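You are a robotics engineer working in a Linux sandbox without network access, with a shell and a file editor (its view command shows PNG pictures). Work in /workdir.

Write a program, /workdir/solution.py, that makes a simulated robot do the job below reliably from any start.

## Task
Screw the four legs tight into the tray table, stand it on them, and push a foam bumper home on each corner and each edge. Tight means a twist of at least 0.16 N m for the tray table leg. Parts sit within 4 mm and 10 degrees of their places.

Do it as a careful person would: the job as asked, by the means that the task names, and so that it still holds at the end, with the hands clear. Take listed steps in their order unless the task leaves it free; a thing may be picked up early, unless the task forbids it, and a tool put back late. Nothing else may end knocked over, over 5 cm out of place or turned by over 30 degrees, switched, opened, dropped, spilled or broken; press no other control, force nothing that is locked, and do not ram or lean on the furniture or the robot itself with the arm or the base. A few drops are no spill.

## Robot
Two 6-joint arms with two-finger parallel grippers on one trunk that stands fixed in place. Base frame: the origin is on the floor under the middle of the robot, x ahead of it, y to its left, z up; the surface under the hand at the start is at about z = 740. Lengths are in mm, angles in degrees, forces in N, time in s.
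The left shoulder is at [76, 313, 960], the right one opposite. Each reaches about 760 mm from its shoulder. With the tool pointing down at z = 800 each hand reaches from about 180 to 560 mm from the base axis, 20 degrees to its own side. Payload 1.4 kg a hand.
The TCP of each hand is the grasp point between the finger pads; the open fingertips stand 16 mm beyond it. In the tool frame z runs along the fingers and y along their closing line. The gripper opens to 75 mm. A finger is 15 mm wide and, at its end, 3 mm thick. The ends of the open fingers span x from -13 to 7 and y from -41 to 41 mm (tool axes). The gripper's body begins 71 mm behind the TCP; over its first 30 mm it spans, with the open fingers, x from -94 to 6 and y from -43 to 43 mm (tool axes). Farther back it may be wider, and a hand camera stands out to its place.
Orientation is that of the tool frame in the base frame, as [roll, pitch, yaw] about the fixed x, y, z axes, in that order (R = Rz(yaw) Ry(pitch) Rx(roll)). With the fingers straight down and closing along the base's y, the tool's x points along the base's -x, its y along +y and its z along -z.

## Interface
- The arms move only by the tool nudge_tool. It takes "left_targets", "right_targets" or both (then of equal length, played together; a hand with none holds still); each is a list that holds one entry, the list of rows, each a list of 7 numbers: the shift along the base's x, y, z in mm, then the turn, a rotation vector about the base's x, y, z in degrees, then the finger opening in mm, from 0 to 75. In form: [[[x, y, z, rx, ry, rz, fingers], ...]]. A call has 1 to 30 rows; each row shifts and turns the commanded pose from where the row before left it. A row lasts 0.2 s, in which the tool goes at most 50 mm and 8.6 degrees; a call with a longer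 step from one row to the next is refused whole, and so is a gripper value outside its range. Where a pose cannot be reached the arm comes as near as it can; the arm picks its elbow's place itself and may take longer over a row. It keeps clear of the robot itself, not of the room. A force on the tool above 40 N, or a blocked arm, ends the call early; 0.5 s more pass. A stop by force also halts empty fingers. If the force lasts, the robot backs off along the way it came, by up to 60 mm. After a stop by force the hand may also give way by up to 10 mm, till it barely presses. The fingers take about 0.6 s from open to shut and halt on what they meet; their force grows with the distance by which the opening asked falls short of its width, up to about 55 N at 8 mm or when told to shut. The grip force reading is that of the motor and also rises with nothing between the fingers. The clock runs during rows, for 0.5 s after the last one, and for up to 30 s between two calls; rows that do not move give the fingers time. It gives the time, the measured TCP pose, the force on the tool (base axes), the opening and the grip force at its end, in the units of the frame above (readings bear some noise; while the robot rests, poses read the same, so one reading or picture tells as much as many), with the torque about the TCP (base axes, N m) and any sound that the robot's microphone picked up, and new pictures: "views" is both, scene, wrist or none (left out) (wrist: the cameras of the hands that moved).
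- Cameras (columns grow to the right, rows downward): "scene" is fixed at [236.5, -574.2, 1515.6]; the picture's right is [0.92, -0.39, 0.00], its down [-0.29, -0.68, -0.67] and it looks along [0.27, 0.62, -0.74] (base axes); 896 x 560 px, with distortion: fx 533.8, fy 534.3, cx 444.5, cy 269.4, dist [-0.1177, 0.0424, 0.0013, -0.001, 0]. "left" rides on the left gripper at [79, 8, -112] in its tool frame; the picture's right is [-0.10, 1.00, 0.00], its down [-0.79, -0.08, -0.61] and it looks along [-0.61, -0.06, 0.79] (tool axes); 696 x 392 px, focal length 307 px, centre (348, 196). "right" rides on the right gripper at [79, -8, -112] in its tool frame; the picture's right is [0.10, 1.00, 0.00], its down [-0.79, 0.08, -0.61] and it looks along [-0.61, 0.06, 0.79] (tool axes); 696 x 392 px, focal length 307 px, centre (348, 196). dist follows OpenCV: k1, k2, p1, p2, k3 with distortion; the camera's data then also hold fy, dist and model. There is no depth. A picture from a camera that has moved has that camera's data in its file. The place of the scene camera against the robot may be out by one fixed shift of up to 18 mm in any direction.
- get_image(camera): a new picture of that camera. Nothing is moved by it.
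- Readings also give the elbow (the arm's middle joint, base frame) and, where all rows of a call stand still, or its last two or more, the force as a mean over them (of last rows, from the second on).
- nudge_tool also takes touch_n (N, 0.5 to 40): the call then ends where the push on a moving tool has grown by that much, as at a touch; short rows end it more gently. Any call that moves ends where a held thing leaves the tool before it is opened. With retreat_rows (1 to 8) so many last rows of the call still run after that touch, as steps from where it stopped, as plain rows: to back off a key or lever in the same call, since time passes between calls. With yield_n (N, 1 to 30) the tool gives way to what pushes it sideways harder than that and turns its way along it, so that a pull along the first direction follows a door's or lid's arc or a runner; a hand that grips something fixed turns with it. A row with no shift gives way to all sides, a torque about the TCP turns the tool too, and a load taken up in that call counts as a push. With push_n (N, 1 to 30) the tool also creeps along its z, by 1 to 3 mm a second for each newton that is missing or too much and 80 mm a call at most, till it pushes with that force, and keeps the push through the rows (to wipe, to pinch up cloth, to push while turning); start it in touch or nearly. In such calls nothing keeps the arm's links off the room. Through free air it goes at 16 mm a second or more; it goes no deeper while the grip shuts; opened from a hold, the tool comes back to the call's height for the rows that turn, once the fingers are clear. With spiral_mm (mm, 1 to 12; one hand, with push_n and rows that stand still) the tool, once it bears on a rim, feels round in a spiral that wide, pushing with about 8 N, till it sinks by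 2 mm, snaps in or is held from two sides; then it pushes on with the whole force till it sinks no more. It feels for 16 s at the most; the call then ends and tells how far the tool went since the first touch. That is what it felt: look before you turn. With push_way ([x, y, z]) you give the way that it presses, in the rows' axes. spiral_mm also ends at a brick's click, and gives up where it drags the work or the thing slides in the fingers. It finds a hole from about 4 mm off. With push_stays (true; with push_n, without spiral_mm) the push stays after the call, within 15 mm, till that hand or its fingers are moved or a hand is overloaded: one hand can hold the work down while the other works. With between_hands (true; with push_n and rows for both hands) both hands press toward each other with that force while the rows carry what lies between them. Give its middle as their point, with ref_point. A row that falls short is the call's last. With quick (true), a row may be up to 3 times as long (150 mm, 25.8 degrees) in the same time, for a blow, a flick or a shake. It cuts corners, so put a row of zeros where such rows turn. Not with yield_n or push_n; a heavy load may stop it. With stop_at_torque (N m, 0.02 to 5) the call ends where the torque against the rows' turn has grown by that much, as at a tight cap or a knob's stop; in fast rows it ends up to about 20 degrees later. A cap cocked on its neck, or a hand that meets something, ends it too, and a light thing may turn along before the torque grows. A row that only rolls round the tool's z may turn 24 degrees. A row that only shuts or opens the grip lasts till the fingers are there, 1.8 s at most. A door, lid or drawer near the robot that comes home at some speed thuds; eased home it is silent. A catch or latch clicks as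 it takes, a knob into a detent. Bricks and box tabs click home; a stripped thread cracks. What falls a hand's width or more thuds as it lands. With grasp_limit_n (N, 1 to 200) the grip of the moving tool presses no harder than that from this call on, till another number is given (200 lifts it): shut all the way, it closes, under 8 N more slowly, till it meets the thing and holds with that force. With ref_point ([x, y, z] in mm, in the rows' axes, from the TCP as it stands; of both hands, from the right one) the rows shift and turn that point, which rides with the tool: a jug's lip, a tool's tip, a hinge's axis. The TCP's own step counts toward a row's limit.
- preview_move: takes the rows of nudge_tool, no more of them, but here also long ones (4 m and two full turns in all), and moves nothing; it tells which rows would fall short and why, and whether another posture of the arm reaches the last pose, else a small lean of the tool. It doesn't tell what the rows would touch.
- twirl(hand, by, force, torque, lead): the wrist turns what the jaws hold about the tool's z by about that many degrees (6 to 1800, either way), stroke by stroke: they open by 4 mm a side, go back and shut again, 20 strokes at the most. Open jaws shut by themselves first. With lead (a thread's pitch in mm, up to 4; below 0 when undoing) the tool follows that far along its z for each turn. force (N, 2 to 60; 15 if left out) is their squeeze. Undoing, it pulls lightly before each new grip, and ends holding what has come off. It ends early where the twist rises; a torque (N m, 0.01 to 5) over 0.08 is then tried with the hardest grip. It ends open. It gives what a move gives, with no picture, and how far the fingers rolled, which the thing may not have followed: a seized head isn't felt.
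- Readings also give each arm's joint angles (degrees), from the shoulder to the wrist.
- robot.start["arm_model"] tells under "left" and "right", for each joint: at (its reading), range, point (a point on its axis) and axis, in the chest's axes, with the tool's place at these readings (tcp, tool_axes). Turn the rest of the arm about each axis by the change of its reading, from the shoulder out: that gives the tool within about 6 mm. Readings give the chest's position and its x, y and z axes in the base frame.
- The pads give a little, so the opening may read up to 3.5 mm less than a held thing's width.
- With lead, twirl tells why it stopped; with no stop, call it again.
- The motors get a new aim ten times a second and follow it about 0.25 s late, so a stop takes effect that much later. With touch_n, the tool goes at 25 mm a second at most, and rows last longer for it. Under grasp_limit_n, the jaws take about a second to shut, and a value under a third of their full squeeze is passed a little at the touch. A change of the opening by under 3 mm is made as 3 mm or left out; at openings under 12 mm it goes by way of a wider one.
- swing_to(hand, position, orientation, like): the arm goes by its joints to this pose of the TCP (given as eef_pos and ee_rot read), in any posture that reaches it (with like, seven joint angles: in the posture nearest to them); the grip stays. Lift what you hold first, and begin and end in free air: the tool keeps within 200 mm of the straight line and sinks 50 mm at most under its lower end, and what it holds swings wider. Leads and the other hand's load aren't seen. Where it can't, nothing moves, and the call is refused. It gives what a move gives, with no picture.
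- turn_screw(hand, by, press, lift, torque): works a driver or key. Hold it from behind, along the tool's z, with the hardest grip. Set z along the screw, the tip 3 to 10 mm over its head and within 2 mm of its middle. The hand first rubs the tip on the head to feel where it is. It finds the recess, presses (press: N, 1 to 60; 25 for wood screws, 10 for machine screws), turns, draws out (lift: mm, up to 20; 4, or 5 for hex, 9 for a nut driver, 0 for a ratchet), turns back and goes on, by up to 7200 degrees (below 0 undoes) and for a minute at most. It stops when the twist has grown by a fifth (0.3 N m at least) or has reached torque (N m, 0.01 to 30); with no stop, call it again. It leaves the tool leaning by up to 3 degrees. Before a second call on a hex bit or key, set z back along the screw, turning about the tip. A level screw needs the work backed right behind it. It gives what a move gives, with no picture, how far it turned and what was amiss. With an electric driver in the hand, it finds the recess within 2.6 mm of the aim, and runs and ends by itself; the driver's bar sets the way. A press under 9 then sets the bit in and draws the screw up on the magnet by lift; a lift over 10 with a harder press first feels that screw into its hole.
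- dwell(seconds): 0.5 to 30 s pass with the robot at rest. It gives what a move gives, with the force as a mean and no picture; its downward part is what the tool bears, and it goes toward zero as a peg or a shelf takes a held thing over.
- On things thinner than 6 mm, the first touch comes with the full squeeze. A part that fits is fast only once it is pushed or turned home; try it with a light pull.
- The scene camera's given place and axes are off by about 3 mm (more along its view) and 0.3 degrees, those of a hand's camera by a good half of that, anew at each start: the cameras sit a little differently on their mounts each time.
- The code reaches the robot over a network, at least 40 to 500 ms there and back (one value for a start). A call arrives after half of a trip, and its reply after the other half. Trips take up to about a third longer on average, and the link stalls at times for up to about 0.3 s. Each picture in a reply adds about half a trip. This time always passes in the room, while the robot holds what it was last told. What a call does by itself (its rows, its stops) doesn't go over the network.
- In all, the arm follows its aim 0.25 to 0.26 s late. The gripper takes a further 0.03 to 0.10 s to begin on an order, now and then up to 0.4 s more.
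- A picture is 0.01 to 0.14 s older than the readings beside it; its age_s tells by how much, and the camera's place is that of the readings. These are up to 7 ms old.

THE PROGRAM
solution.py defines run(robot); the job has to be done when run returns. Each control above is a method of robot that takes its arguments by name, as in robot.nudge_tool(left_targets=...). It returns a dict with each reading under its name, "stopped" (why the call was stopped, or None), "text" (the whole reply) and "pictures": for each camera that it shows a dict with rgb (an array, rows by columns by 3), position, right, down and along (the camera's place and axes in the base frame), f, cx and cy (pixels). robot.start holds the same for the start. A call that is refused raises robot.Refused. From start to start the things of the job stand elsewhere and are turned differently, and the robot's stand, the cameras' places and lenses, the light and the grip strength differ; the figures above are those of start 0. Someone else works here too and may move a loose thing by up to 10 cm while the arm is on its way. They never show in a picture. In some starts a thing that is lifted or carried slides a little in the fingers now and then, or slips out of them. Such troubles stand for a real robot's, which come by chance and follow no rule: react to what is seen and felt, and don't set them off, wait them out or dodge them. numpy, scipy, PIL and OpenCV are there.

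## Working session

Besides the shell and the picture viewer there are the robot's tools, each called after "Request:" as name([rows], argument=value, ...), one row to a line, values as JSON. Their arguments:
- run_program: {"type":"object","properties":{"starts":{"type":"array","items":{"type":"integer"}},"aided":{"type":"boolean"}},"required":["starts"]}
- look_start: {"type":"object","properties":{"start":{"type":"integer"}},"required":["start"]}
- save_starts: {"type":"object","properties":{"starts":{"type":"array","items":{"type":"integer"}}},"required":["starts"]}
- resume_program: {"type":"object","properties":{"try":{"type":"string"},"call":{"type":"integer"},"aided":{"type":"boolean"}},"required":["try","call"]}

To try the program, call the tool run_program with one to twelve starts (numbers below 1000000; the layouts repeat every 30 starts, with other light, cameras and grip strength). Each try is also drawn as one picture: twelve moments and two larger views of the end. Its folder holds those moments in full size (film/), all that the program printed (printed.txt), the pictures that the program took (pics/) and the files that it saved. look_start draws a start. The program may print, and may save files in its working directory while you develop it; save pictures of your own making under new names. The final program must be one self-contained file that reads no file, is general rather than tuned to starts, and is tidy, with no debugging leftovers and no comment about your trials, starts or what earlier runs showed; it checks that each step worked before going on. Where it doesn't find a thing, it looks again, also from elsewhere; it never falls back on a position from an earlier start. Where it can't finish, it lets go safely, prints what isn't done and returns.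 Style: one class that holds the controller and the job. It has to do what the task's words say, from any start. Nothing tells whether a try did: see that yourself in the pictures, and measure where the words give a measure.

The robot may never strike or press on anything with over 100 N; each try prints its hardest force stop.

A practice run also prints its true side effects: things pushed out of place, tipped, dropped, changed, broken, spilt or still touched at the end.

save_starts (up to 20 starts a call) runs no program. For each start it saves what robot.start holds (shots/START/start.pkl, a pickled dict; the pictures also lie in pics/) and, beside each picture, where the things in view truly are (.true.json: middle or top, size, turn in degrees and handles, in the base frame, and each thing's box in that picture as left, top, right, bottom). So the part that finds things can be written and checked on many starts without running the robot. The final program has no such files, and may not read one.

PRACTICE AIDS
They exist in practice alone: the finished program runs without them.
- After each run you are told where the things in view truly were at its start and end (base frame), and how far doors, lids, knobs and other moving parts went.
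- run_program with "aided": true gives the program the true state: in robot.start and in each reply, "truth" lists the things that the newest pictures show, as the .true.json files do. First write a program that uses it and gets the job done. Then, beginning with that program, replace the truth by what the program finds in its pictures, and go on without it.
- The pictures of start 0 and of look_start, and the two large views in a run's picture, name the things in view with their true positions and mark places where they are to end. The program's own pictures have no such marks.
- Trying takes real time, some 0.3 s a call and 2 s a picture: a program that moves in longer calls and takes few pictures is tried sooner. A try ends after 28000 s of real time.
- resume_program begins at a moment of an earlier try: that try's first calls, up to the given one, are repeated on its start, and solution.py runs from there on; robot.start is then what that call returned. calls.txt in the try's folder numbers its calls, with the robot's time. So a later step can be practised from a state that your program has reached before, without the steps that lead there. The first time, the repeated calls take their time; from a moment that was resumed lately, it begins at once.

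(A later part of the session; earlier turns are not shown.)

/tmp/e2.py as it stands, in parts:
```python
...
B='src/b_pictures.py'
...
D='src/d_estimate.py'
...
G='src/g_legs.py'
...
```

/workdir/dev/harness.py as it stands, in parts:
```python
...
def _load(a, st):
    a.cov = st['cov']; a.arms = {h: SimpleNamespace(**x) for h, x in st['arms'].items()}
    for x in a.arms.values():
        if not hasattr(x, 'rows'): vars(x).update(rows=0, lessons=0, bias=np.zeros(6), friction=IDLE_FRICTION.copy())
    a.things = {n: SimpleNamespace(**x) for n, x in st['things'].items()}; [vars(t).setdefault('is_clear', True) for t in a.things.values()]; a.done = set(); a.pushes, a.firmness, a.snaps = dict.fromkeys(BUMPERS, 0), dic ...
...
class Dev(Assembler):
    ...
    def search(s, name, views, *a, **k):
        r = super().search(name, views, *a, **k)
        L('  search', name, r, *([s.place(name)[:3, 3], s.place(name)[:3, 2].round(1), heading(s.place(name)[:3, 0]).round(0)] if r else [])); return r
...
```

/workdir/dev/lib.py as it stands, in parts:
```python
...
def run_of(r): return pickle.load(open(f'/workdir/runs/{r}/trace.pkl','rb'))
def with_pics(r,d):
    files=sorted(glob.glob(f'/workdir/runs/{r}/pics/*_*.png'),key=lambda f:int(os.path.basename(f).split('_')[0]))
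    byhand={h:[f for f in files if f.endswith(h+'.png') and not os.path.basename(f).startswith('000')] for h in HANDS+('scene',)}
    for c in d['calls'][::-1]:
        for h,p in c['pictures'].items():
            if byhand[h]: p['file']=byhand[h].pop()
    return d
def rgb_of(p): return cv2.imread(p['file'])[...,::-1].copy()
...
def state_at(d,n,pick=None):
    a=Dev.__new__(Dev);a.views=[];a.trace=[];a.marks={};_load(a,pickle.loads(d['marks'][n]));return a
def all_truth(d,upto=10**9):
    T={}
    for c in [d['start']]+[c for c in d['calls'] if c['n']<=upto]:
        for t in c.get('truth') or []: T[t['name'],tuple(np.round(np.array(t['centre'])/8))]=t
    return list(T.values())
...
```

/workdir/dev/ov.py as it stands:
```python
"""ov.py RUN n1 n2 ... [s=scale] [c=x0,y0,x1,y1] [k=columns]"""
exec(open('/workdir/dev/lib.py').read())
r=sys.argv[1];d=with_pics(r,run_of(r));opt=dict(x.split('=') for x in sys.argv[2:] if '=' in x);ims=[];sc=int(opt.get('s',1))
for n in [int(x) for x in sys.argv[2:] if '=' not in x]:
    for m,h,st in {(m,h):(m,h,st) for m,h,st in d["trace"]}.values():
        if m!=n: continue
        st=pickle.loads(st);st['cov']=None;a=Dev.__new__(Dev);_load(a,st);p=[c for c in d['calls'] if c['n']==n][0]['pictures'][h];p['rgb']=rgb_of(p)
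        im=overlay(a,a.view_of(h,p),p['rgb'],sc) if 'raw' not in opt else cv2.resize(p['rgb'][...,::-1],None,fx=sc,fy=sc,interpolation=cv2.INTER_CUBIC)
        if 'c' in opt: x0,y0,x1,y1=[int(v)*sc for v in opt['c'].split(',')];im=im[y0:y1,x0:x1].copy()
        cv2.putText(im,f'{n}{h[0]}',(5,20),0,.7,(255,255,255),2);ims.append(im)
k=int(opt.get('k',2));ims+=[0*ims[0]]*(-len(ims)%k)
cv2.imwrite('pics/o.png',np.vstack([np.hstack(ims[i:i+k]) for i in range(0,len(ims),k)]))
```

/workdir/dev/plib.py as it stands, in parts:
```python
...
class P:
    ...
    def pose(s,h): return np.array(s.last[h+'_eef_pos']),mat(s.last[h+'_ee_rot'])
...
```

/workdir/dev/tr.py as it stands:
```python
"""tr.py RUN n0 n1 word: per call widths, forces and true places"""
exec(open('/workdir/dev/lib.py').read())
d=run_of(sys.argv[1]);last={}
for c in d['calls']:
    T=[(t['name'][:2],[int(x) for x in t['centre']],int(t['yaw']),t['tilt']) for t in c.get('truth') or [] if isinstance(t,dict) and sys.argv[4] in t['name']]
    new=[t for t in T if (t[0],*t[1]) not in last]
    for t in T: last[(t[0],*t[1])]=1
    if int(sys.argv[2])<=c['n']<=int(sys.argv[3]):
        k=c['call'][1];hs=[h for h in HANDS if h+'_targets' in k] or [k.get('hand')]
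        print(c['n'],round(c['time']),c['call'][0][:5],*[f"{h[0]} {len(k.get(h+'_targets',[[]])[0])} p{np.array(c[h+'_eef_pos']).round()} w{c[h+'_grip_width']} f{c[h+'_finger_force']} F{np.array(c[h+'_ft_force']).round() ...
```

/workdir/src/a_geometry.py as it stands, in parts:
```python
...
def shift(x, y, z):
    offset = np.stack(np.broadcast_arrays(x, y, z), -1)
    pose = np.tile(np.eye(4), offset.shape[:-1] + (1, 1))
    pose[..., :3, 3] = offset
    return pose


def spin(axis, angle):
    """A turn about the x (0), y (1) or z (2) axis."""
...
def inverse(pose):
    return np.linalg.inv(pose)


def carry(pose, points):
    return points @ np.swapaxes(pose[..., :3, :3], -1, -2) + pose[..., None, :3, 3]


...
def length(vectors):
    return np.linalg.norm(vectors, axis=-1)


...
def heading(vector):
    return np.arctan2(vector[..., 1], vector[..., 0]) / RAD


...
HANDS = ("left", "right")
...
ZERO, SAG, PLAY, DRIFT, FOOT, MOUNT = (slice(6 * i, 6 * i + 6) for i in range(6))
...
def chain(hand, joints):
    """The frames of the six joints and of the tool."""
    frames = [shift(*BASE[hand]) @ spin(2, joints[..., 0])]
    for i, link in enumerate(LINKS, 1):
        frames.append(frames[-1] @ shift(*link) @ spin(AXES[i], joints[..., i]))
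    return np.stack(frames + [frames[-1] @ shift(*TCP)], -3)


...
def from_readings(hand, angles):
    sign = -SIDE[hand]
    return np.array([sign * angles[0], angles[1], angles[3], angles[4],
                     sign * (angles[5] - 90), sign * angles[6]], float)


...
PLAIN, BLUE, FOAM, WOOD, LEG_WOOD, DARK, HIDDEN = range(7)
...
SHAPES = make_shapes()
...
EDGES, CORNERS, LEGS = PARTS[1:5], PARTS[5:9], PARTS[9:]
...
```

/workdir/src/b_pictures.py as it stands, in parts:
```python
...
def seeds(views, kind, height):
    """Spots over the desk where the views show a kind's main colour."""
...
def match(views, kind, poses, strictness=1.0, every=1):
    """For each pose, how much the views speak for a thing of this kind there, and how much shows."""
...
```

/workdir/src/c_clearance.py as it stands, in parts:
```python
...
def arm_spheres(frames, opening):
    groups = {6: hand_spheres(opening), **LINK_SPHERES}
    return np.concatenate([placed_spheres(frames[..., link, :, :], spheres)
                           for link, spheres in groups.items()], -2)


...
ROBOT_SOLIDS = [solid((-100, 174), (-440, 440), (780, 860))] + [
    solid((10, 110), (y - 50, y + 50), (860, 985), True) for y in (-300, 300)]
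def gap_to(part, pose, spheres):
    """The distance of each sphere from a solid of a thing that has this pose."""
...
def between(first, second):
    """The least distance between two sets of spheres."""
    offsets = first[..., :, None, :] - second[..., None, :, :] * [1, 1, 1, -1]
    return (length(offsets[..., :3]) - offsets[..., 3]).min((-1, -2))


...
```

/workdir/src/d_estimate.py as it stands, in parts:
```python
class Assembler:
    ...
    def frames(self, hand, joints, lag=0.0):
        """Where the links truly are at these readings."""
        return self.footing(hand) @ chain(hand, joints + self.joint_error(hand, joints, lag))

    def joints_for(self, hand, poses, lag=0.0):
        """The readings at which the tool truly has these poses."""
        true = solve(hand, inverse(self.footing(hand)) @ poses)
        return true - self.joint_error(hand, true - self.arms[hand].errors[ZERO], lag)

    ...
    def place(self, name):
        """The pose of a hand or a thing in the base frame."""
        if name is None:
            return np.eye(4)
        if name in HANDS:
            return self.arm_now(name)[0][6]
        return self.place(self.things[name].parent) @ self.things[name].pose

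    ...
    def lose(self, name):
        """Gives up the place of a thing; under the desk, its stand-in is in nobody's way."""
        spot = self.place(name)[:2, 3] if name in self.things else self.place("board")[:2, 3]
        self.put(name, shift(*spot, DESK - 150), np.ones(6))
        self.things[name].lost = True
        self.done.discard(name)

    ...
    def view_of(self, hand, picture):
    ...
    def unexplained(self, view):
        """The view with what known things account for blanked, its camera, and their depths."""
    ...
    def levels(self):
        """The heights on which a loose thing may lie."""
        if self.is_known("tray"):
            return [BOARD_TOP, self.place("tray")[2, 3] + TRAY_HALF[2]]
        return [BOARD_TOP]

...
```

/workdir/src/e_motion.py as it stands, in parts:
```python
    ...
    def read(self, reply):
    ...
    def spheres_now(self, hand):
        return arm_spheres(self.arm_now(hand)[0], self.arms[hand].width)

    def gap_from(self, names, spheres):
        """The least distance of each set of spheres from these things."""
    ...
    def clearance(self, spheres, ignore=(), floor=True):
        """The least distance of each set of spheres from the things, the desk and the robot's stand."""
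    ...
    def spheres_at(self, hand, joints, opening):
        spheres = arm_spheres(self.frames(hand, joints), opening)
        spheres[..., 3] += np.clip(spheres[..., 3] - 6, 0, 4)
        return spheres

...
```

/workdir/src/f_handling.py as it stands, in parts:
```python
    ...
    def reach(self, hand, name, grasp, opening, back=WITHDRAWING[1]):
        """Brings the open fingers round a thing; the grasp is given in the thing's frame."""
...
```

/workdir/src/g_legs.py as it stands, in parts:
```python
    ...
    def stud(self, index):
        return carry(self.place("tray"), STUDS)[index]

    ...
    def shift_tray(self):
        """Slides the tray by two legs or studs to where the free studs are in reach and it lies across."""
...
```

View /workdir/pics/o.png

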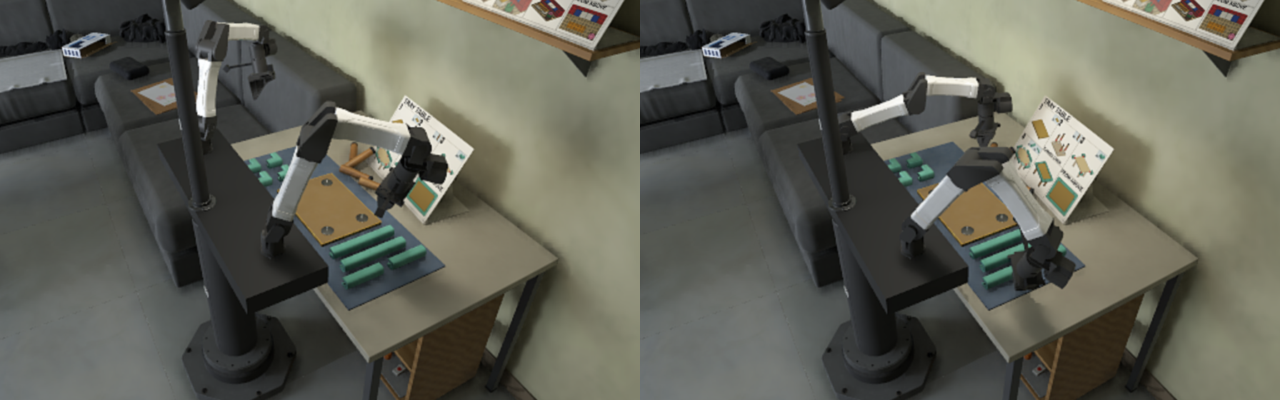

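```bash
cd /workdir; cat > /tmp/t.py <<'EOF'
exec(open('/workdir/dev/lib.py').read())
import glob
for r in sorted(glob.glob('runs/053_*')):
    d=run_of(r[5:]);T=[t for t in all_truth(d) if 'leaflet' in t['name']];B=[t for t in all_truth(d) if 'board' in t['name']][0];a=state_at(d,min(d['marks']));M=a.place('leaflet')
    print(r[5:],'est',M[:3,3].round(),round(heading(M[:3,0])),a.things['leaflet'].lost,'true',[(t['centre'],t['yaw']) for t in T][:1],'board',B['centre'][:2],a.place('board')[:2,3].round())
d=run_of('053_start16');a=state_at(d,18)
for c in d['calls'][20:26]:
  q=from_readings('right',c['right_joint angles']);S=a.spheres_at('right',q,45)
  print(c['n'],[(n,a.gap_from([n],S[None]).round()[0]) for n in a.things if a.gap_from([n],S[None])<40],a.frames('right',q)[6,:3,3].round(),a.clearance(S[None],list(a.things)))
c=d['calls'][20];S=a.spheres_at('right',from_readings('right',c['right_joint angles']),45)
print(S[np.argsort(-S[:,0]-S[:,3])[:4]]);print(c['text'][-500:]);print(np.array(c['call'][1]['right_targets'][0]).round(0)[-8:])
print(a.arms['right'].errors.reshape(6,6))
EOF
python3 /tmp/t.py; python3 -c "
import cv2,numpy as np,glob
f=sorted(glob.glob('/workdir/runs/053_start16/film/*'))
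cv2.imwrite('/workdir/pics/o.png',cv2.resize(cv2.imread(f[3])[50:300,250:550],None,fx=3,fy=3,interpolation=cv2.INTER_CUBIC))"
```

```text
053_start0 est [797.  23. 747.] 9 False true [([797.0, 21.0, 873.0], -81.0)] board [460.0, 60.0] [461.  61.]
053_start1 est [782. -66. 746.] 0 False true [([779.0, -66.0, 873.0], -89.0)] board [462.0, 8.0] [464.   9.]
053_start12 est [818. 130. 745.] -6 False true [([824.0, 122.0, 873.0], -96.0)] board [460.0, 110.0] [453. 116.]
053_start16 est [ 718. -124.  746.] -7 False true [([721.0, -123.0, 873.0], -96.0)] board [360.0, -90.0] [356. -91.]
053_start2 est [724. -50. 747.] 3 False true [([728.0, -60.0, 873.0], -88.0)] board [360.0, -40.0] [358. -39.]
053_start25 est [798. 133. 746.] 1 False true [([804.0, 138.0, 873.0], -91.0)] board [460.0, 160.0] [457. 155.]
053_start3 est [ 821. -125.  745.] -3 False true [([815.0, -126.0, 873.0], -92.0)] board [460.0, -90.0] [462. -88.]
053_start4 est [767.  93. 746.] 7 False true [([769.0, 79.0, 873.0], -84.0)] board [410.0, 111.0] [409. 120.]
053_start5 est [715.  79. 746.] -7 False true [([710.0, 86.0, 873.0], -96.0)] board [359.0, 60.0] [364.  58.]
053_start7 est [756. -24. 746.] -1 False true [([761.0, -32.0, 873.0], -91.0)] board [409.0, -41.0] [406. -34.]
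053_start8 est [692.  81. 746.] 2 False true [([690.0, 79.0, 873.0], -88.0)] board [360.0, 60.0] [362.  59.]
053_start9 est [824.  11. 746.] -3 False true [([826.0, 9.0, 873.0], -94.0)] board [465.0, -42.0] [459. -39.]
21 [('leaflet', np.float64(5.0)), ('leg 2', np.float64(11.0)), ('leg 4', np.float64(25.0))] [575. -46. 805.] [46.5]
22 [('leaflet', np.float64(4.0)), ('leg 2', np.float64(4.0)), ('leg 4', np.float64(-9.0))] [552. -55. 769.] [6.8]
23 [('leaflet', np.float64(4.0)), ('leg 2', np.float64(1.0)), ('leg 4', np.float64(-7.0))] [555. -54. 775.] [12.5]
24 [('leaflet', np.float64(3.0)), ('leg 2', np.float64(2.0)), ('leg 4', np.float64(-9.0))] [549. -56. 763.] [1.7]
25 [('leaflet', np.float64(-9.0)), ('leg 2', np.float64(2.0)), ('leg 4', np.float64(6.0))] [560. -67. 769.] [12.9]
26 [('leaflet', np.float64(-10.0)), ('leg 2', np.float64(-0.0)), ('leg 4', np.float64(6.0))] [555. -70. 757.] [-4.]
[[ 620.7 -186.1  844.3   34. ]
 [ 616.  -108.2  967.8   38. ]
 [ 609.9  -84.3  879.4   21. ]
 [ 607.7 -158.1  869.8   20. ]]
dth: 44.6
right_finger_force: 0.1
right_joint angles: [20.9, 71.2, 0.0, 31.8, 62.6, 51.2, -89.0]
right_elbow: [311.9, -204.1, 1045.0]
right joints allow a turn about the tool's z of: [0.0, -20.0]
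chest position: [-0.2, 0.0, 960.0]
chest axes: [[1.0, 0.0, 0.0001], [0.0, 1.0, 0.0], [-0.0001, 0.0, 1.0]]
stops so far: 1, the hardest at 86 N
stopped in row 16 (right hand): the force on the tool passed its limit at 86 N (the readings are from after the stop); the commanded pose is now the measured one
[[-3. 29. -1.  1. -3.  7. 45.]
 [-5. 30. -1.  2. -3.  7. 45.]
 [-3. 32. -0.  2. -4.  6. 45.]
 [ 9. 27. -8.  2. -5.  3. 45.]
 [16.  7. 23.  2. -4. -2. 45.]
 [-8. -4. -6. -1.  2.  0. 45.]
 [-6. -3. -2. -1.  2.  0. 45.]
 [ 0.  0.  0.  0.  0.  0. 45.]]
[[-0.3 -0.9  2.   6.3 -1.6 -0.8]
 [ 0.   0.1 -0.1  0.4  0.2 -0. ]
 [-0.2 -0.2  0.1  0.1 -0.2  0.1]
 [ 0.   0.   0.   0.   0.  -0. ]
 [25.  -1.2 -6.5 -0.3 -0.7 -0.6]
 [ 0.7  0.6  0.7  0.   0.1  0. ]]
```

View /workdir/pics/o.png

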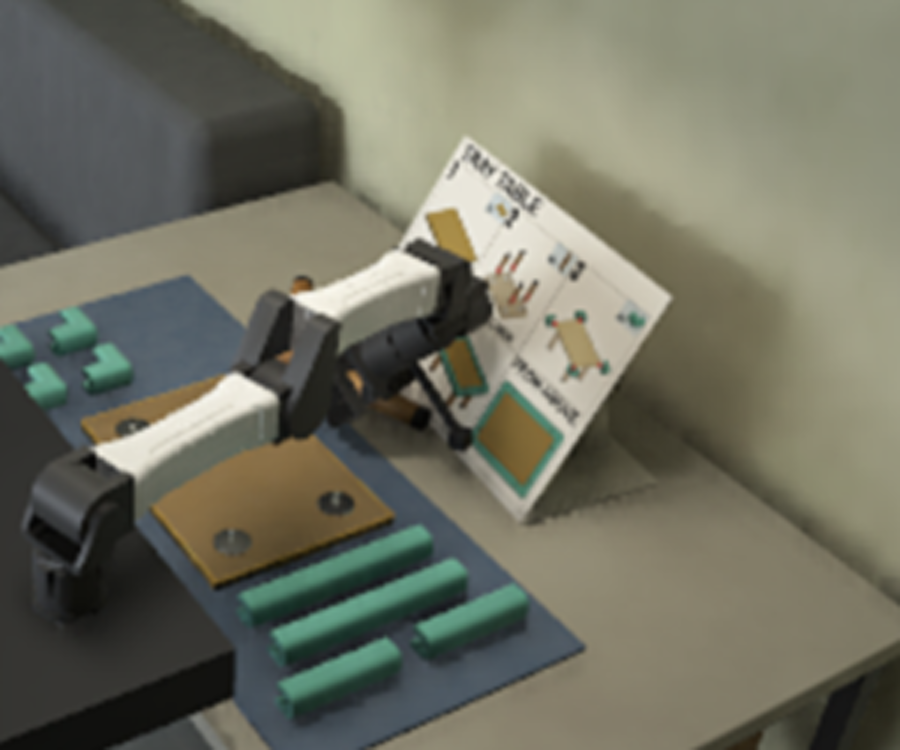

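```bash
cd /workdir; f(){ grep -v -E " look |twist|settle|FAILED|MARK (pick_up|let_go)" runs/053_start$1/log.txt | cut -c1-170; }; echo == 16; f 16 | awk -F'[][ ]' '$2>64' | grep -v cand | head -32; echo == 8; f 8 | grep -v cand | awk -F'[][ ]' '$2>70' | head -60 | grep -v bore | head -24;  grep bore runs/053_start8/log.txt | sed -n '1,200p' | awk 'NR%4==0' | cut -c1-90| head -14
```

```text
== 16
[67 185] MISHAP the leg 4 or the tray is not where it was ['next_step', 'next_leg_step', 'stand_up', 'pick_up', 'reach']
[69 187] MARK find leg 4
[72 196]   search leg 4 False
[74 200]   search leg 4 False
[76 204]   search leg 4 False
[78 208]   search leg 4 False
[81 216]   search leg 4 False
[83 222]   search leg 4 False
[85 226]   search leg 4 False
[87 232]   search leg 4 False
[87 232] MISHAP the leg 4 was not found ['next_step', 'find']
[89 234] MARK find leg 4
[91 237]   search leg 4 False
[94 247]   search leg 4 False
[96 252]   search leg 4 False
[98 257]   search leg 4 False
[101 264]   search leg 4 False
[103 270]   search leg 4 False
[105 275]   search leg 4 False
[107 280]   search leg 4 False
[107 280] MISHAP the leg 4 was not found ['next_step', 'find']
[109 282] MARK find leg 4
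[111 286]   search leg 4 False
[113 291]   search leg 4 False
[115 294]   search leg 4 False
[117 297]   search leg 4 False
[119 302]   search leg 4 False
[121 307]   search leg 4 False
[123 311]   search leg 4 False
[125 316]   search leg 4 False
[125 316] MISHAP the leg 4 was not found ['next_step', 'find']
[129 321] MARK stand_up leg 1 right
== 8
[77 252] MARK stand_up leg 4 left
[77 252]   plan leg 4 left 3.5 slant 47 at [ 0.3  1.5 30.6] to [436.8 238.1 811. ] [0. 0. 1.]
[81 259]   grip left 0 -> 28.6 52.4
[82 261] MARK set_down left
[86 273] MARK set_on_stud left leg 4 3
[90 281]   grip left 0 -> 28.1 53.2
[130 389] MISHAP the leg 4 didn't find its stud ['next_step', 'next_leg_step', 'set_on_stud']
[133 393] MARK set_down left
[137 401] MARK set_on_stud left leg 4 3
[141 407]   grip left 0 -> 28.1 53.1
[147 420] MARK screw_in left leg 4
[148 422]   grip left 0 -> 28.1 27.5
[167 502] MARK shift_tray 
[167 502] MARK drag 
[172 511]   grip left 0 -> 28.6 8.2
[176 521]   grip right 0 -> 0.0 0.8
[177 523] MISHAP the right hand missed the leg 2 ['next_leg_step', 'shift_tray', 'drag', 'take_table', 'clasp']
[181 529] MARK shift_tray 
[181 529] MARK drag 
[186 540]   grip left 0 -> 28.6 10.0
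[190 550]   grip right 0 -> 0.3 0.0
[191 552] MISHAP the right hand missed the leg 2 ['next_leg_step', 'shift_tray', 'drag', 'take_table', 'clasp']
[194 556] MARK shift_tray 
[194 556] MARK drag 
[43 140]   bore [-0.7 -0.9  6.4] ([236.0, -49.0, 830.0], -87.0, 0)
[98 300]   bore [ 1.2 -0.5 28.6] ([244.0, 91.0, 839.0], -166.0, 0)
[102 312]   bore [-1.8 -0.  28.5] ([242.0, 91.0, 839.0], -166.0, 1)
[108 326]   bore [14.2  9.8 10.4] ([260.0, 96.0, 826.0], -164.0, 3)
[112 335]   bore [13.7 10.4 11.2] ([257.0, 95.0, 826.0], -167.0, 5)
[116 347]   bore [ 2.   0.7 24.6] ([244.0, 85.0, 839.0], -171.0, 7)
[120 360]   bore [ 2.5 -0.5 24.6] ([246.0, 84.0, 840.0], -170.0, 6)
[124 372]   bore [-2.4  1.8 24.2] ([242.0, 87.0, 840.0], -170.0, 7)
[128 384]   bore [ 1.2 -3.5 24. ] ([247.0, 82.0, 840.0], -171.0, 8)
[147 420]   bore [-1.6 -0.4  8.6] ([245.0, 88.0, 830.0], -167.0, 0)
```

```bash
cd /workdir; f(){ grep -v -E " look |twist|settle|FAILED|MARK (pick_up|let_go)|bore" runs/053_start$1/log.txt | cut -c1-190; }; f 25 | grep -n -m1 -B12 -A22 "MARK find leg 3" | cut -d- -f2-
```

```text
[122 389]   plan leg 4 left 3.9 slant 51 at [-0.7  4.8 -5. ] to [331.8 158.5 823.7] [0. 0. 1.]
[126 398]   grip left 0 -> 30.0 56.3
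[127 400] MARK set_down left
[131 411] MARK set_on_stud left leg 4 1
[135 420]   grip left 0 -> 28.3 56.3
[144 441] MARK screw_in left leg 4
[145 442]   grip left 0 -> 28.6 29.1
[170 531] MARK stand_up leg 3 left
[170 531]   plan leg 3 None
[170 531]   plan leg 3 left 8.0 slant 72 at [ -3.6   9.4 -33.8] to [456.2 157.5 773.7] [ 0.  1. -0.]
[174 542]   grip left 0 -> 30.7 55.6
[175 544] MARK set_down left
89:[184 567] MARK find leg 3
[187 573]   search leg 3 False
[190 581]   search leg 3 False
[193 590]   search leg 3 False
[195 594]   search leg 3 False
[198 604]   search leg 3 False
[201 611]   search leg 3 False
[203 616]   search leg 3 False
[205 622]   search leg 3 False
[205 622] MISHAP the leg 3 was not found ['next_step', 'next_leg_step', 'confirm', 'find']
[207 624] MARK find leg 3
[209 628]   search leg 3 False
[212 636]   search leg 3 False
[214 642]   search leg 3 False
[216 647]   search leg 3 False
[219 656]   search leg 3 False
[221 662]   search leg 3 False
[223 667]   search leg 3 False
[225 672]   search leg 3 False
[225 672] MISHAP the leg 3 was not found ['next_step', 'find']
[227 675] MARK find leg 3
[229 678]   search leg 3 False
[231 683]   search leg 3 False
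```

```bash
cd /workdir; grep -E "^\[(17[5-9]|18[0-9]|190) " runs/053_start25/log.txt | cut -c1-200 | head -14; python3 dev/ov.py 053_start25 182 184 187 190 k=2; cp pics/o.png pics/o1.png;  grep -E "^\[(6[0-9]|7[0-4]) " runs/053_start16/log.txt | grep -E "look|cand" | cut -c1-200 | head -14
```

```text
[175 544] MARK set_down left
[178 555]   look left innov 1.0 0.22 le3:222/0.85/0.80 le3(array([-1.1,  1.4,  1.3]), 179.0, 90)
[182 563]   look left innov 0.3 0.12 bod:508/0.79/0.13 le3:668/0.12/0.12!
[184 567]   look left innov 0.4 0.11 
[184 567] MARK find leg 3
[187 573]   look right innov 2.2 0.24 co2:65/0.71/0.59 le2:153/0.82/0.57 le4:238/0.78/0.59
[187 573]   search leg 3 False
[190 581]   look left innov 0.9 0.2 
[190 581]   search leg 3 False
[60 167]   look left innov 1.5 0.4 
[60 167]     cand leg 2 0.65 198 [584.7 -73.8 755. ] [ 0.1 -1.  -0. ] [0.2 0.  1. ] 282/0.82
[60 167]     cand leg 2 0.65 283 [584.  -71.8 755.7] [ 0.1 -1.  -0. ] [-0.1 -0.   1. ] 294/0.90
[60 167]     cand leg 2 0.62 -1 [586.2 -84.5 755. ] [-0.3  0.9  0.2] [-0.  -0.2  1. ] 233/0.48
[62 171]   look left innov 1.5 0.36 
[64 174]   look left innov 2.5 0.43 le4:564/0.79/0.47
[67 185]   look right innov 1.2 0.36 le4:566/0.32/0.30!
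[72 196]   look left innov 1.4 0.45 
[74 200]   look left innov 1.1 0.22 
```

View /workdir/pics/o1.png

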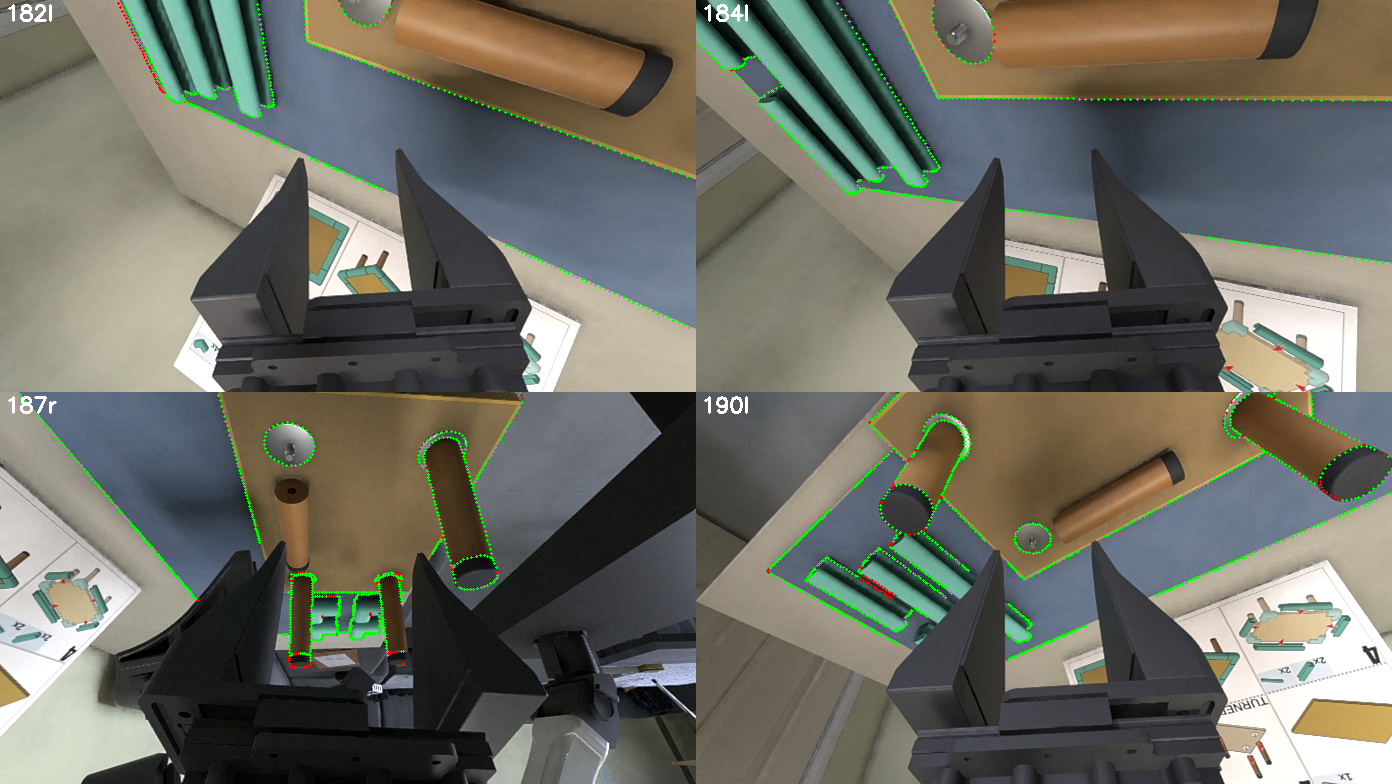

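```bash
cd /workdir; cat > dev/cl.py <<'EOF'
"""cl.py RUN:n ... class maps"""
exec(open('/workdir/dev/lib.py').read())
PAL=np.array([[200,200,200],[200,90,30],[90,220,90],[0,200,255],[0,60,220],[40,40,40],[120,0,120]],np.uint8)
cache={}
def load(x):
    r,n=x.split(':');n=int(n)
    if r not in cache: cache[r]=with_pics(r,run_of(r))
    d=cache[r];m,h,st=[t for t in d['trace'] if t[0]==n][-1];st=pickle.loads(st);st['cov']=None;a=Dev.__new__(Dev);_load(a,st)
    p=[c for c in d['calls'] if c['n']==n][0]['pictures'][h];p['rgb']=rgb_of(p);return a,h,p
if sys.argv[0].endswith('cl.py'):
    ims=[]
    for x in sys.argv[1:]:
        a,h,p=load(x);v=a.view_of(h,p);ims.append(np.hstack([p['rgb'][...,::-1],PAL[v.colours]]))
    cv2.imwrite('pics/o.png',cv2.resize(np.vstack(ims),None,fx=.7,fy=.7,interpolation=cv2.INTER_AREA))
EOF
python3 dev/cl.py 053_start25:190 053_start25:184 053_start16:67 053_start16:72
```

```text
(no output)
```

View /workdir/pics/o.png

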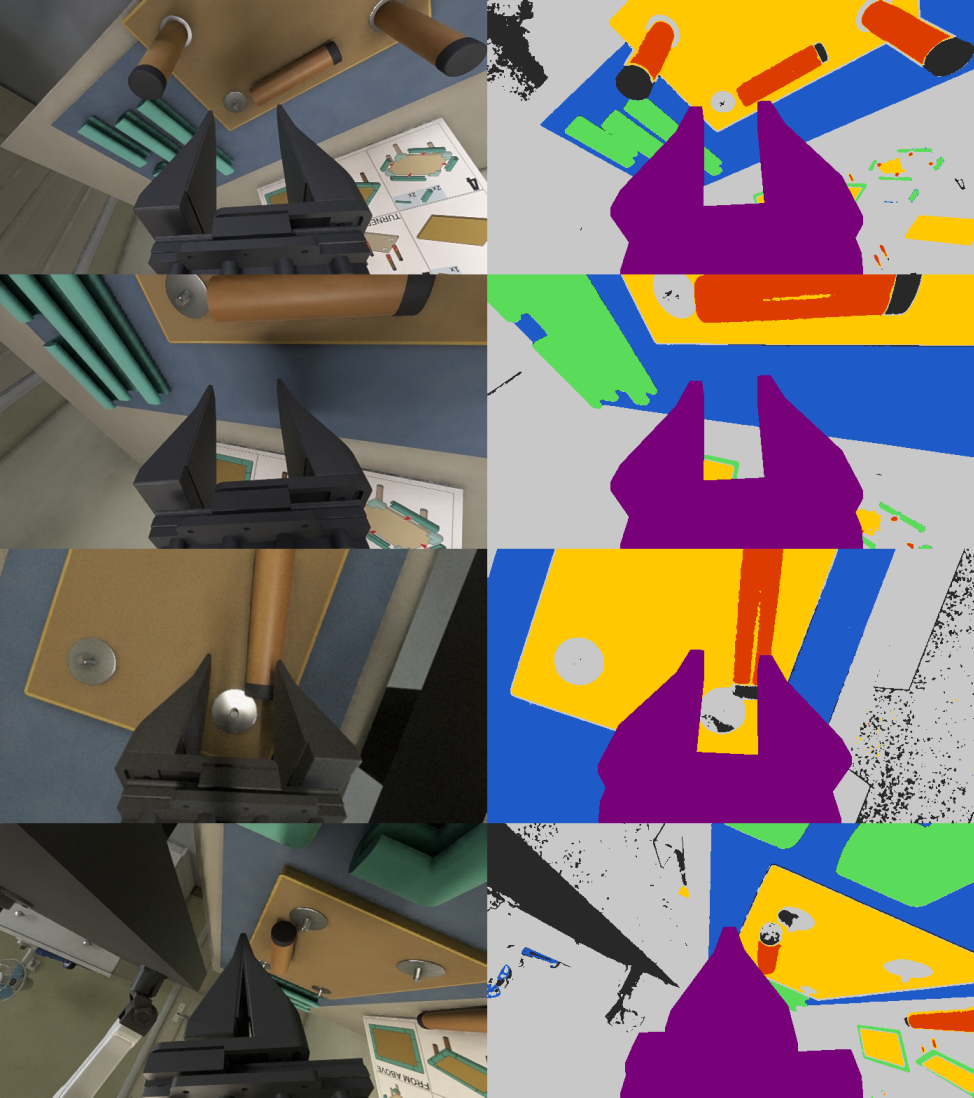

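```bash
cd /workdir; cat >> dev/cl.py <<'EOF'
def views_at(r,mark,ns):
    """the state at a mark, with the views of these calls"""
    out=[]
    for n in ns:
        b,h,p=load(f'{r}:{n}');out.append(b.view_of(h,p))
    a=state_at(cache[r],mark)
    for k in HANDS: a.arms[k].errors=b.arms[k].errors.copy();a.arms[k].placed=None
    return a,out
_REC=SimpleNamespace(n=0,t=0,truth=None)
EOF
cat > /tmp/t.py <<'EOF'
exec(open('/workdir/dev/cl.py').read());VERB=True
a,V=views_at('053_start25',184,[184,187,190]);a.lose('leg 3')
B=[a.unexplained(v) for v in V];kind=SHAPES['leg'];print(a.levels(),a.place('tray')[:3,3])
true=shift(444-3,158-5,773.7)@spin(2,178-90)@spin(1,90.9)
for b in B: print(match([b],kind,true[None]),(b.colours==LEG_WOOD).sum())
print(len(seeds(B,kind,772)))
_bm=best_matches
def best_matches(v,k,st,sp,r):
    o=_bm(v,k,st,sp,r);print(len(st),o[0][:,:3,3],o[0][:,:3,2],o[1]);return o
print(a.search('leg 3',V))
cv2.imwrite('pics/o.png',cv2.resize(np.hstack([PAL[b.colours] for b in B]),None,fx=.6,fy=.6))
EOF
python3 /tmp/t.py
```

```text
[746.0, np.float64(758.6591035016204)] [372.3 172.7 752.7]
(array([-1.4], dtype=float32), array([0.9])) 104
(array([-1.5], dtype=float32), array([1.])) 155
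(array([-1.5], dtype=float32), array([1.])) 230
6
444 [] [] []
  search leg 3 False
False
```

```bash
cd /workdir; grep -E "^\[(16[7-9]|17[0-7]) " runs/053_start8/log.txt | grep -v FAILED | cut -c1-200; python3 dev/tr.py 053_start8 168 177 leg; python3 dev/ov.py 053_start8 170 174 k=2
```

```text
[167 502] MARK shift_tray 
[167 502] MARK drag 
[170 506]   look left innov 0.7 0.15 let:62/0.41/0.18
[172 511]   grip left 0 -> 28.6 8.2
[174 515]   look right innov 1.6 0.8 let:151/0.71/0.41 le4:122/0.72/0.30
[176 521]   grip right 0 -> 0.0 0.8
[177 523] MISHAP the right hand missed the leg 2 ['next_leg_step', 'shift_tray', 'drag', 'take_table', 'clasp']
[177 523] MARK let_go 
168 503 swing l 0 p[249.  94. 916.] w54.1 f0.0 F[-1.  1.  0.] 
169 505 nudge l 6 p[248. 105. 908.] w54.1 f0.1 F[ 1. -2.  1.] 
170 506 nudge l 1 p[248. 105. 908.] w54.1 f0.1 F[ 2. -2.  0.] 
171 508 nudge l 7 p[249.  92. 863.] w54.1 f0.1 F[-0.  1.  1.] 
172 511 nudge l 1 p[247.  92. 862.] w28.6 f8.2 F[0. 0. 4.] 10
173 514 nudge r 14 p[251. -60. 916.] w54.3 f0.1 F[-0. -1.  0.] 
174 515 nudge r 1 p[251. -60. 915.] w54.3 f0.1 F[0. 0. 2.] 
175 517 nudge r 7 p[263. -65. 870.] w54.3 f0.1 F[-1.  0.  1.] 
176 521 nudge r 1 p[266. -65. 868.] w0.0 f0.8 F[1. 0. 1.] 10
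177 523 nudge r 5 p[276. -70. 919.] w49.1 f0.0 F[ 0. -0. -1.] 
```

View /workdir/pics/o.png

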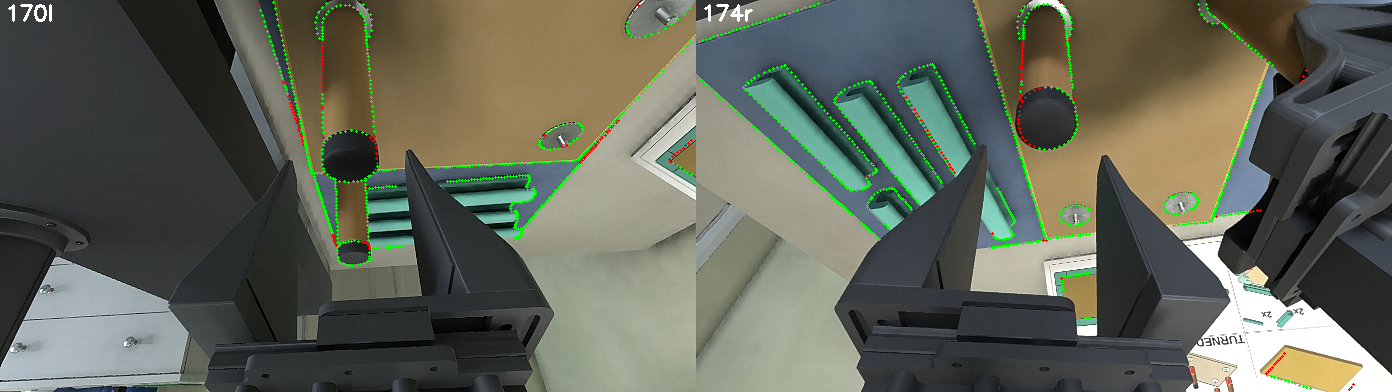

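```bash
cd /workdir; cat > /tmp/t.py <<'EOF'
exec(open('/workdir/dev/cl.py').read());VERB=True
a,h,p=load('053_start8:174');d=cache['053_start8']
print(a.place('right')[:3],a.place('leg 2')[:3,3],a.stud(a.things['leg 2'].seat))
for c in d['calls'][173:176]:
    q=from_readings('right',c['right_joint angles']);T=a.frames('right',q)[6];print(c['n'],q,T[:3,3],carry(inverse(T),(a.place('leg 2')[:3,3]+40*Z)[None]),np.array(c['call'][1]['right_targets'][0]).sum(0))
print(d['calls'][174]['text'][-420:])
EOF
python3 /tmp/t.py
```

```text
[[ -0.9   0.3   0.2 250.2]
 [  0.3   0.9  -0.  -46.9]
 [ -0.2   0.   -1.  913.4]] [242.1 -43.  825.2] [242.4 -43.9 759.6]
174 [ 49.7  11.8 105.2  62.1  10.7  67.3] [248.8 -46.9 912.6] [[15.6  0.8 45.5]] [ 0.  0.  0.  0.  0.  0. 54.]
175 [ 47.6  15.  111.9  51.3  10.6  66.6] [260.5 -51.5 868.3] [[20.4  1.6 -0.4]] [  7.3  -6.2 -45.2   0.8   1.   -0.3 378. ]
176 [ 47.4  15.1 112.2  50.5  11.   66.3] [263.2 -52.2 866.5] [[22.7  1.4 -2.9]] [0. 0. 0. 0. 0. 0. 0.]
70.4]
right_ee_rot: [-177.4, 10.4, 161.1]
right_ft_force: [-1.3, 0.2, 1.3]
right_ft_torque: [-0.02, 0.0, -0.06]
right_grip_width: 54.3
right_finger_force: 0.1
right_joint angles: [47.6, 15.0, 0.0, 111.9, 51.3, 100.6, 66.6]
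right_elbow: [119.8, -235.0, 1214.9]
right joints allow a turn about the tool's z of: [50.0, -10.0]
chest position: [0.1, 0.1, 960.0]
chest axes: [[1.0, 0.0, 0.0], [0.0, 1.0, 0.0], [0.0, 0.0, 1.0]]
```

```bash
cd /workdir; cat > /tmp/t.py <<'EOF'
exec(open('/workdir/dev/cl.py').read());VERB=True
d=run_of('053_start8')
for n in (167,181,194):
    a=state_at(d,n);print(n,[(k,a.things[k].seat,a.things[k].pose[:3,3],a.place(k)[:3,2]) for k in LEGS if k in a.done])
for n in (170,174):
    a,h,p=load(f'053_start8:{n}');print(n,a.place('tray')[:3,3],a.place('leg 2')[:3,3],a.arms['right'].errors[ZERO])
a=state_at(d,167);print(a.place('tray')[:3,3],a.place('leg 2')[:3,3])
def drag(plan): print(plan.parts,plan.ways['right'][:2,:3,3],plan.ways['right'][1,:3,:3],a.joints_for('right',plan.ways['right'][:2]))
a.drag=drag;a.shift_tray()
EOF
python3 /tmp/t.py
```

```text
167 [('leg 2', 0, array([117.9,  65.5,  73.9]), array([-0.,  0.,  1.])), ('leg 4', 3, array([117. , -67. ,  72.3]), array([ 0., -0.,  1.]))]
181 [('leg 2', 0, array([117.4,  66.2,  72.6]), array([-0.,  0.,  1.])), ('leg 4', 3, array([117.1, -67.1,  72.3]), array([-0.,  0.,  1.]))]
194 [('leg 2', 0, array([116.9,  66.7,  71.8]), array([-0.,  0.,  1.])), ('leg 4', 3, array([117.1, -67. ,  72.3]), array([-0.,  0.,  1.]))]
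170 [362.9  18.3 752.5] [241.6 -40.2 825.6] [-0.1 -0.8  1.3 -4.5 -1.8  0.8]
174 [363.1  16.2 752.5] [242.1 -43.  825.2] [-0.2 -0.7  0.9 -4.4 -1.9  0.7]
[362.4  17.8 752.5] [241.  -40.7 826.5]
MARK shift_tray 
['leg 4', 'leg 2'] [[234.1 -40.2 908.9]
 [241.7 -42.2 864.6]] [[-1.   0.3  0.2]
 [ 0.3  1.  -0. ]
 [-0.2  0.  -1. ]] [[ 52.9  12.2 105.6  62.2  10.9  66.2]
 [ 51.6  16.  111.5  52.3  10.8  64.9]]
```

```bash
cd /workdir; cat > /tmp/t.py <<'EOF'
exec(open('/workdir/dev/lib.py').read())
import re,collections,glob
C=collections.defaultdict(list)
for r in sorted(glob.glob('runs/053_*')):
    d=run_of(r[5:])
    for c in d['calls']:
        for l in c['text'].split('\n'):
            if not re.match(r'(time|left_|right_|chest|stops so|truth|(left|right) joints allow)',l): C[re.sub(r'[-\d.]+','#',l)[:210]].append(f"{r[14:]}:{c['n']}")
for k,v in sorted(C.items(),key=lambda x:-len(x[1]))[:22]: print(len(v),k,v[:9] if len(v)<60 else '')
EOF
python3 /tmp/t.py
```

```text
333 hardest press of base, trunk or arm so far: # N 
35 heard: snap ['0:374', '0:431', '0:475', '0:559', '0:588', '0:682', '0:707', '0:771', '1:301']
27 right hand out of reach, approached as far as the arm can: row # (row #: the arm would meet the other arm; short by # mm and # degrees) ['0:758', '3:495', '3:501', '3:502', '3:504', '3:511', '3:512', '3:514', '3:515']
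20 the left forearm leant on something, up to # N ['0:353', '4:302', '4:303', '4:308', '4:309', '4:314', '4:315', '4:316', '4:317']
12 stopped in row # (left hand): the arm was blocked (hand on something outside); the commanded pose is now the measured one ['1:364', '1:412', '1:437', '1:446', '2:366', '3:398', '3:415', '3:542', '3:687']
9 stopped in row # (right hand): the arm was blocked (hand on something outside); the commanded pose is now the measured one ['0:387', '0:403', '0:760', '1:273', '1:301', '16:29', '4:383', '4:413', '4:429']
8 left hand out of reach, approached as far as the arm can: row # (row #: the arm would meet the other arm; short by # mm and # degrees) ['1:129', '2:509', '3:492', '3:493', '3:560', '3:561', '4:302', '4:377']
7 left hand out of reach, approached as far as the arm can: row # (row #: the arm would meet the robot's body; short by # mm and # degrees) ['0:458', '0:459', '0:466', '0:467', '1:634', '7:488', '7:489']
6 right hand out of reach, approached as far as the arm can: row # (row #: the arm would meet the robot's body; short by # mm and # degrees) ['1:504', '2:518', '4:383', '5:286', '5:289', '5:296']
3 stopped in row # (left hand): the force on the tool passed its limit at # N (the readings are from after the stop); the commanded pose is now the measured one ['1:492', '4:318', '9:613']
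3 stopped in row # (left hand): the held thing left the tool; the commanded pose is now the measured one ['12:145', '12:171', '2:122']
3 stopped in row # (right hand): the force on the tool passed its limit at # N (the readings are from after the stop); the commanded pose is now the measured one ['16:21', '16:25', '4:333']
2 left hand out of reach, approached as far as the arm can: row # (row #: the arm can't take that pose from this posture; short by # mm and # degrees) ['1:181', '4:379']
2 the right forearm leant on something, up to # N ['5:299', '5:300']
1 stopped in row # (left hand): the arm was blocked; the commanded pose is now the measured one ['2:485']
1 stopped in row # (right hand): the held thing left the tool; the commanded pose is now the measured one ['3:277']
1 heard: thud ['4:375']
1 stopped in row # (right hand): the arm was blocked (forearm on the other arm); the commanded pose is now the measured one ['5:300']
```

```bash
cd /workdir; cat > /tmp/t.py <<'EOF'
exec(open('/workdir/dev/cl.py').read())
import re,glob
for n in (174,188):
    a,h,p=load(f'053_start8:{n}');r=a.arms['right'];print(r.joints,r.command,r.aim,r.bias,r.friction,between(a.spheres_now('left'),a.spheres_now('right')))
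def nominal(c): return {h:arm_spheres(chain(h,from_readings(h,c[h+'_joint angles'])),c[h+'_grip_width']) for h in HANDS}
names=['f']*34+['body']*9+['motor','br1','br2','cam']+['upper']*3+['fore']*5+['wrist']*3
for r in sorted(glob.glob('runs/053_*')):
    d=run_of(r[5:]);last=-9
    for c in d['calls']:
        m=re.search(r'(\w+) hand out of reach.*?: the arm (.{10,32}); short by (\d+) mm and (\d+)|the (\w+ forearm) leant on something, up to (\d+)',c['text'])
        if m and c['n']>last+3:
            last=c['n'];S=nominal(c);D=length(S['left'][:,None,:3]-S['right'][None,:,:3])-S['left'][:,None,3]-S['right'][None,:,3];i,j=np.unravel_index(D.argmin(),D.shape)
            h=m[1] or m[5].split()[0];G=np.array([gap_to(p,np.eye(4),S[h]) for p in ROBOT_SOLIDS]);k,l=np.unravel_index(G.argmin(),G.shape)
            print(r[14:],c['n'],*[x for x in m.groups() if x],'| arms',round(D.min()),names[i],names[j],'| body',k,round(G.min()),names[l],S[h][l].round(),from_readings(h,c[h+'_joint angles']).round())
EOF
python3 /tmp/t.py
```

```text
[ 49.7  11.8 105.2  62.1  10.7  67.3] [ 52.9  13.4 106.3  61.6  11.4  66.7] [ 52.7  12.3 105.7  62.   10.7  66.3] [-0.1 -0.1 -0.3  0.1  0.  -0. ] [0.3 0.8 0.5 0.5 0.6 0.4] 27.603721207605815
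[ 49.8  11.5 104.5  62.7  10.7  67. ] [ 53.2  13.6 105.4  62.1  11.5  66.6] [ 53.1  12.5 104.8  62.5  10.8  66.2] [-0.1 -0.1 -0.3  0.1  0.  -0. ] [0.3 0.8 0.5 0.5 0.6 0.4] 26.75275456601073
0 353 left forearm 8 | arms 54 upper body | body 2 51 upper [ 179.  217. 1010.   48.] [-35.  68.  18.  77.  20.  51.]
4 302 left forearm 7 | arms 41 fore wrist | body 2 50 upper [ 180.  222. 1014.   48.] [-33.  66.  20.  80.  19.  52.]
4 308 left forearm 4 | arms 40 fore wrist | body 2 50 upper [ 180.  221. 1014.   48.] [-33.  66.  19.  80.  19.  52.]
4 314 left forearm 7 | arms 40 fore wrist | body 2 50 upper [ 181.  221. 1012.   48.] [-33.  67.  17.  81.  18.  52.]
4 359 left forearm 4 | arms 79 upper body | body 2 48 upper [ 175.  232. 1033.   48.] [-31.  57.  42.  65.  25.  53.]
4 365 left forearm 5 | arms 33 upper body | body 2 51 upper [ 184.  221. 1006.   48.] [-32.  70.  17.  81.  20.  53.]
4 375 left forearm 12 | arms -15 cam body | body 2 48 upper [ 133.  204. 1049.   48.] [-53.  48.  54.  56. -20.  11.]
4 379 left forearm 15 | arms 39 cam body | body 2 49 upper [ 169.  210. 1020.   48.] [-39.  64.  17.  69.   0.   6.]
5 298 left forearm 31 | arms 32 f cam | body 0 51 f [178. 257. 912.   2.] [-38. -14. 132.  72.  -5.  46.]
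```

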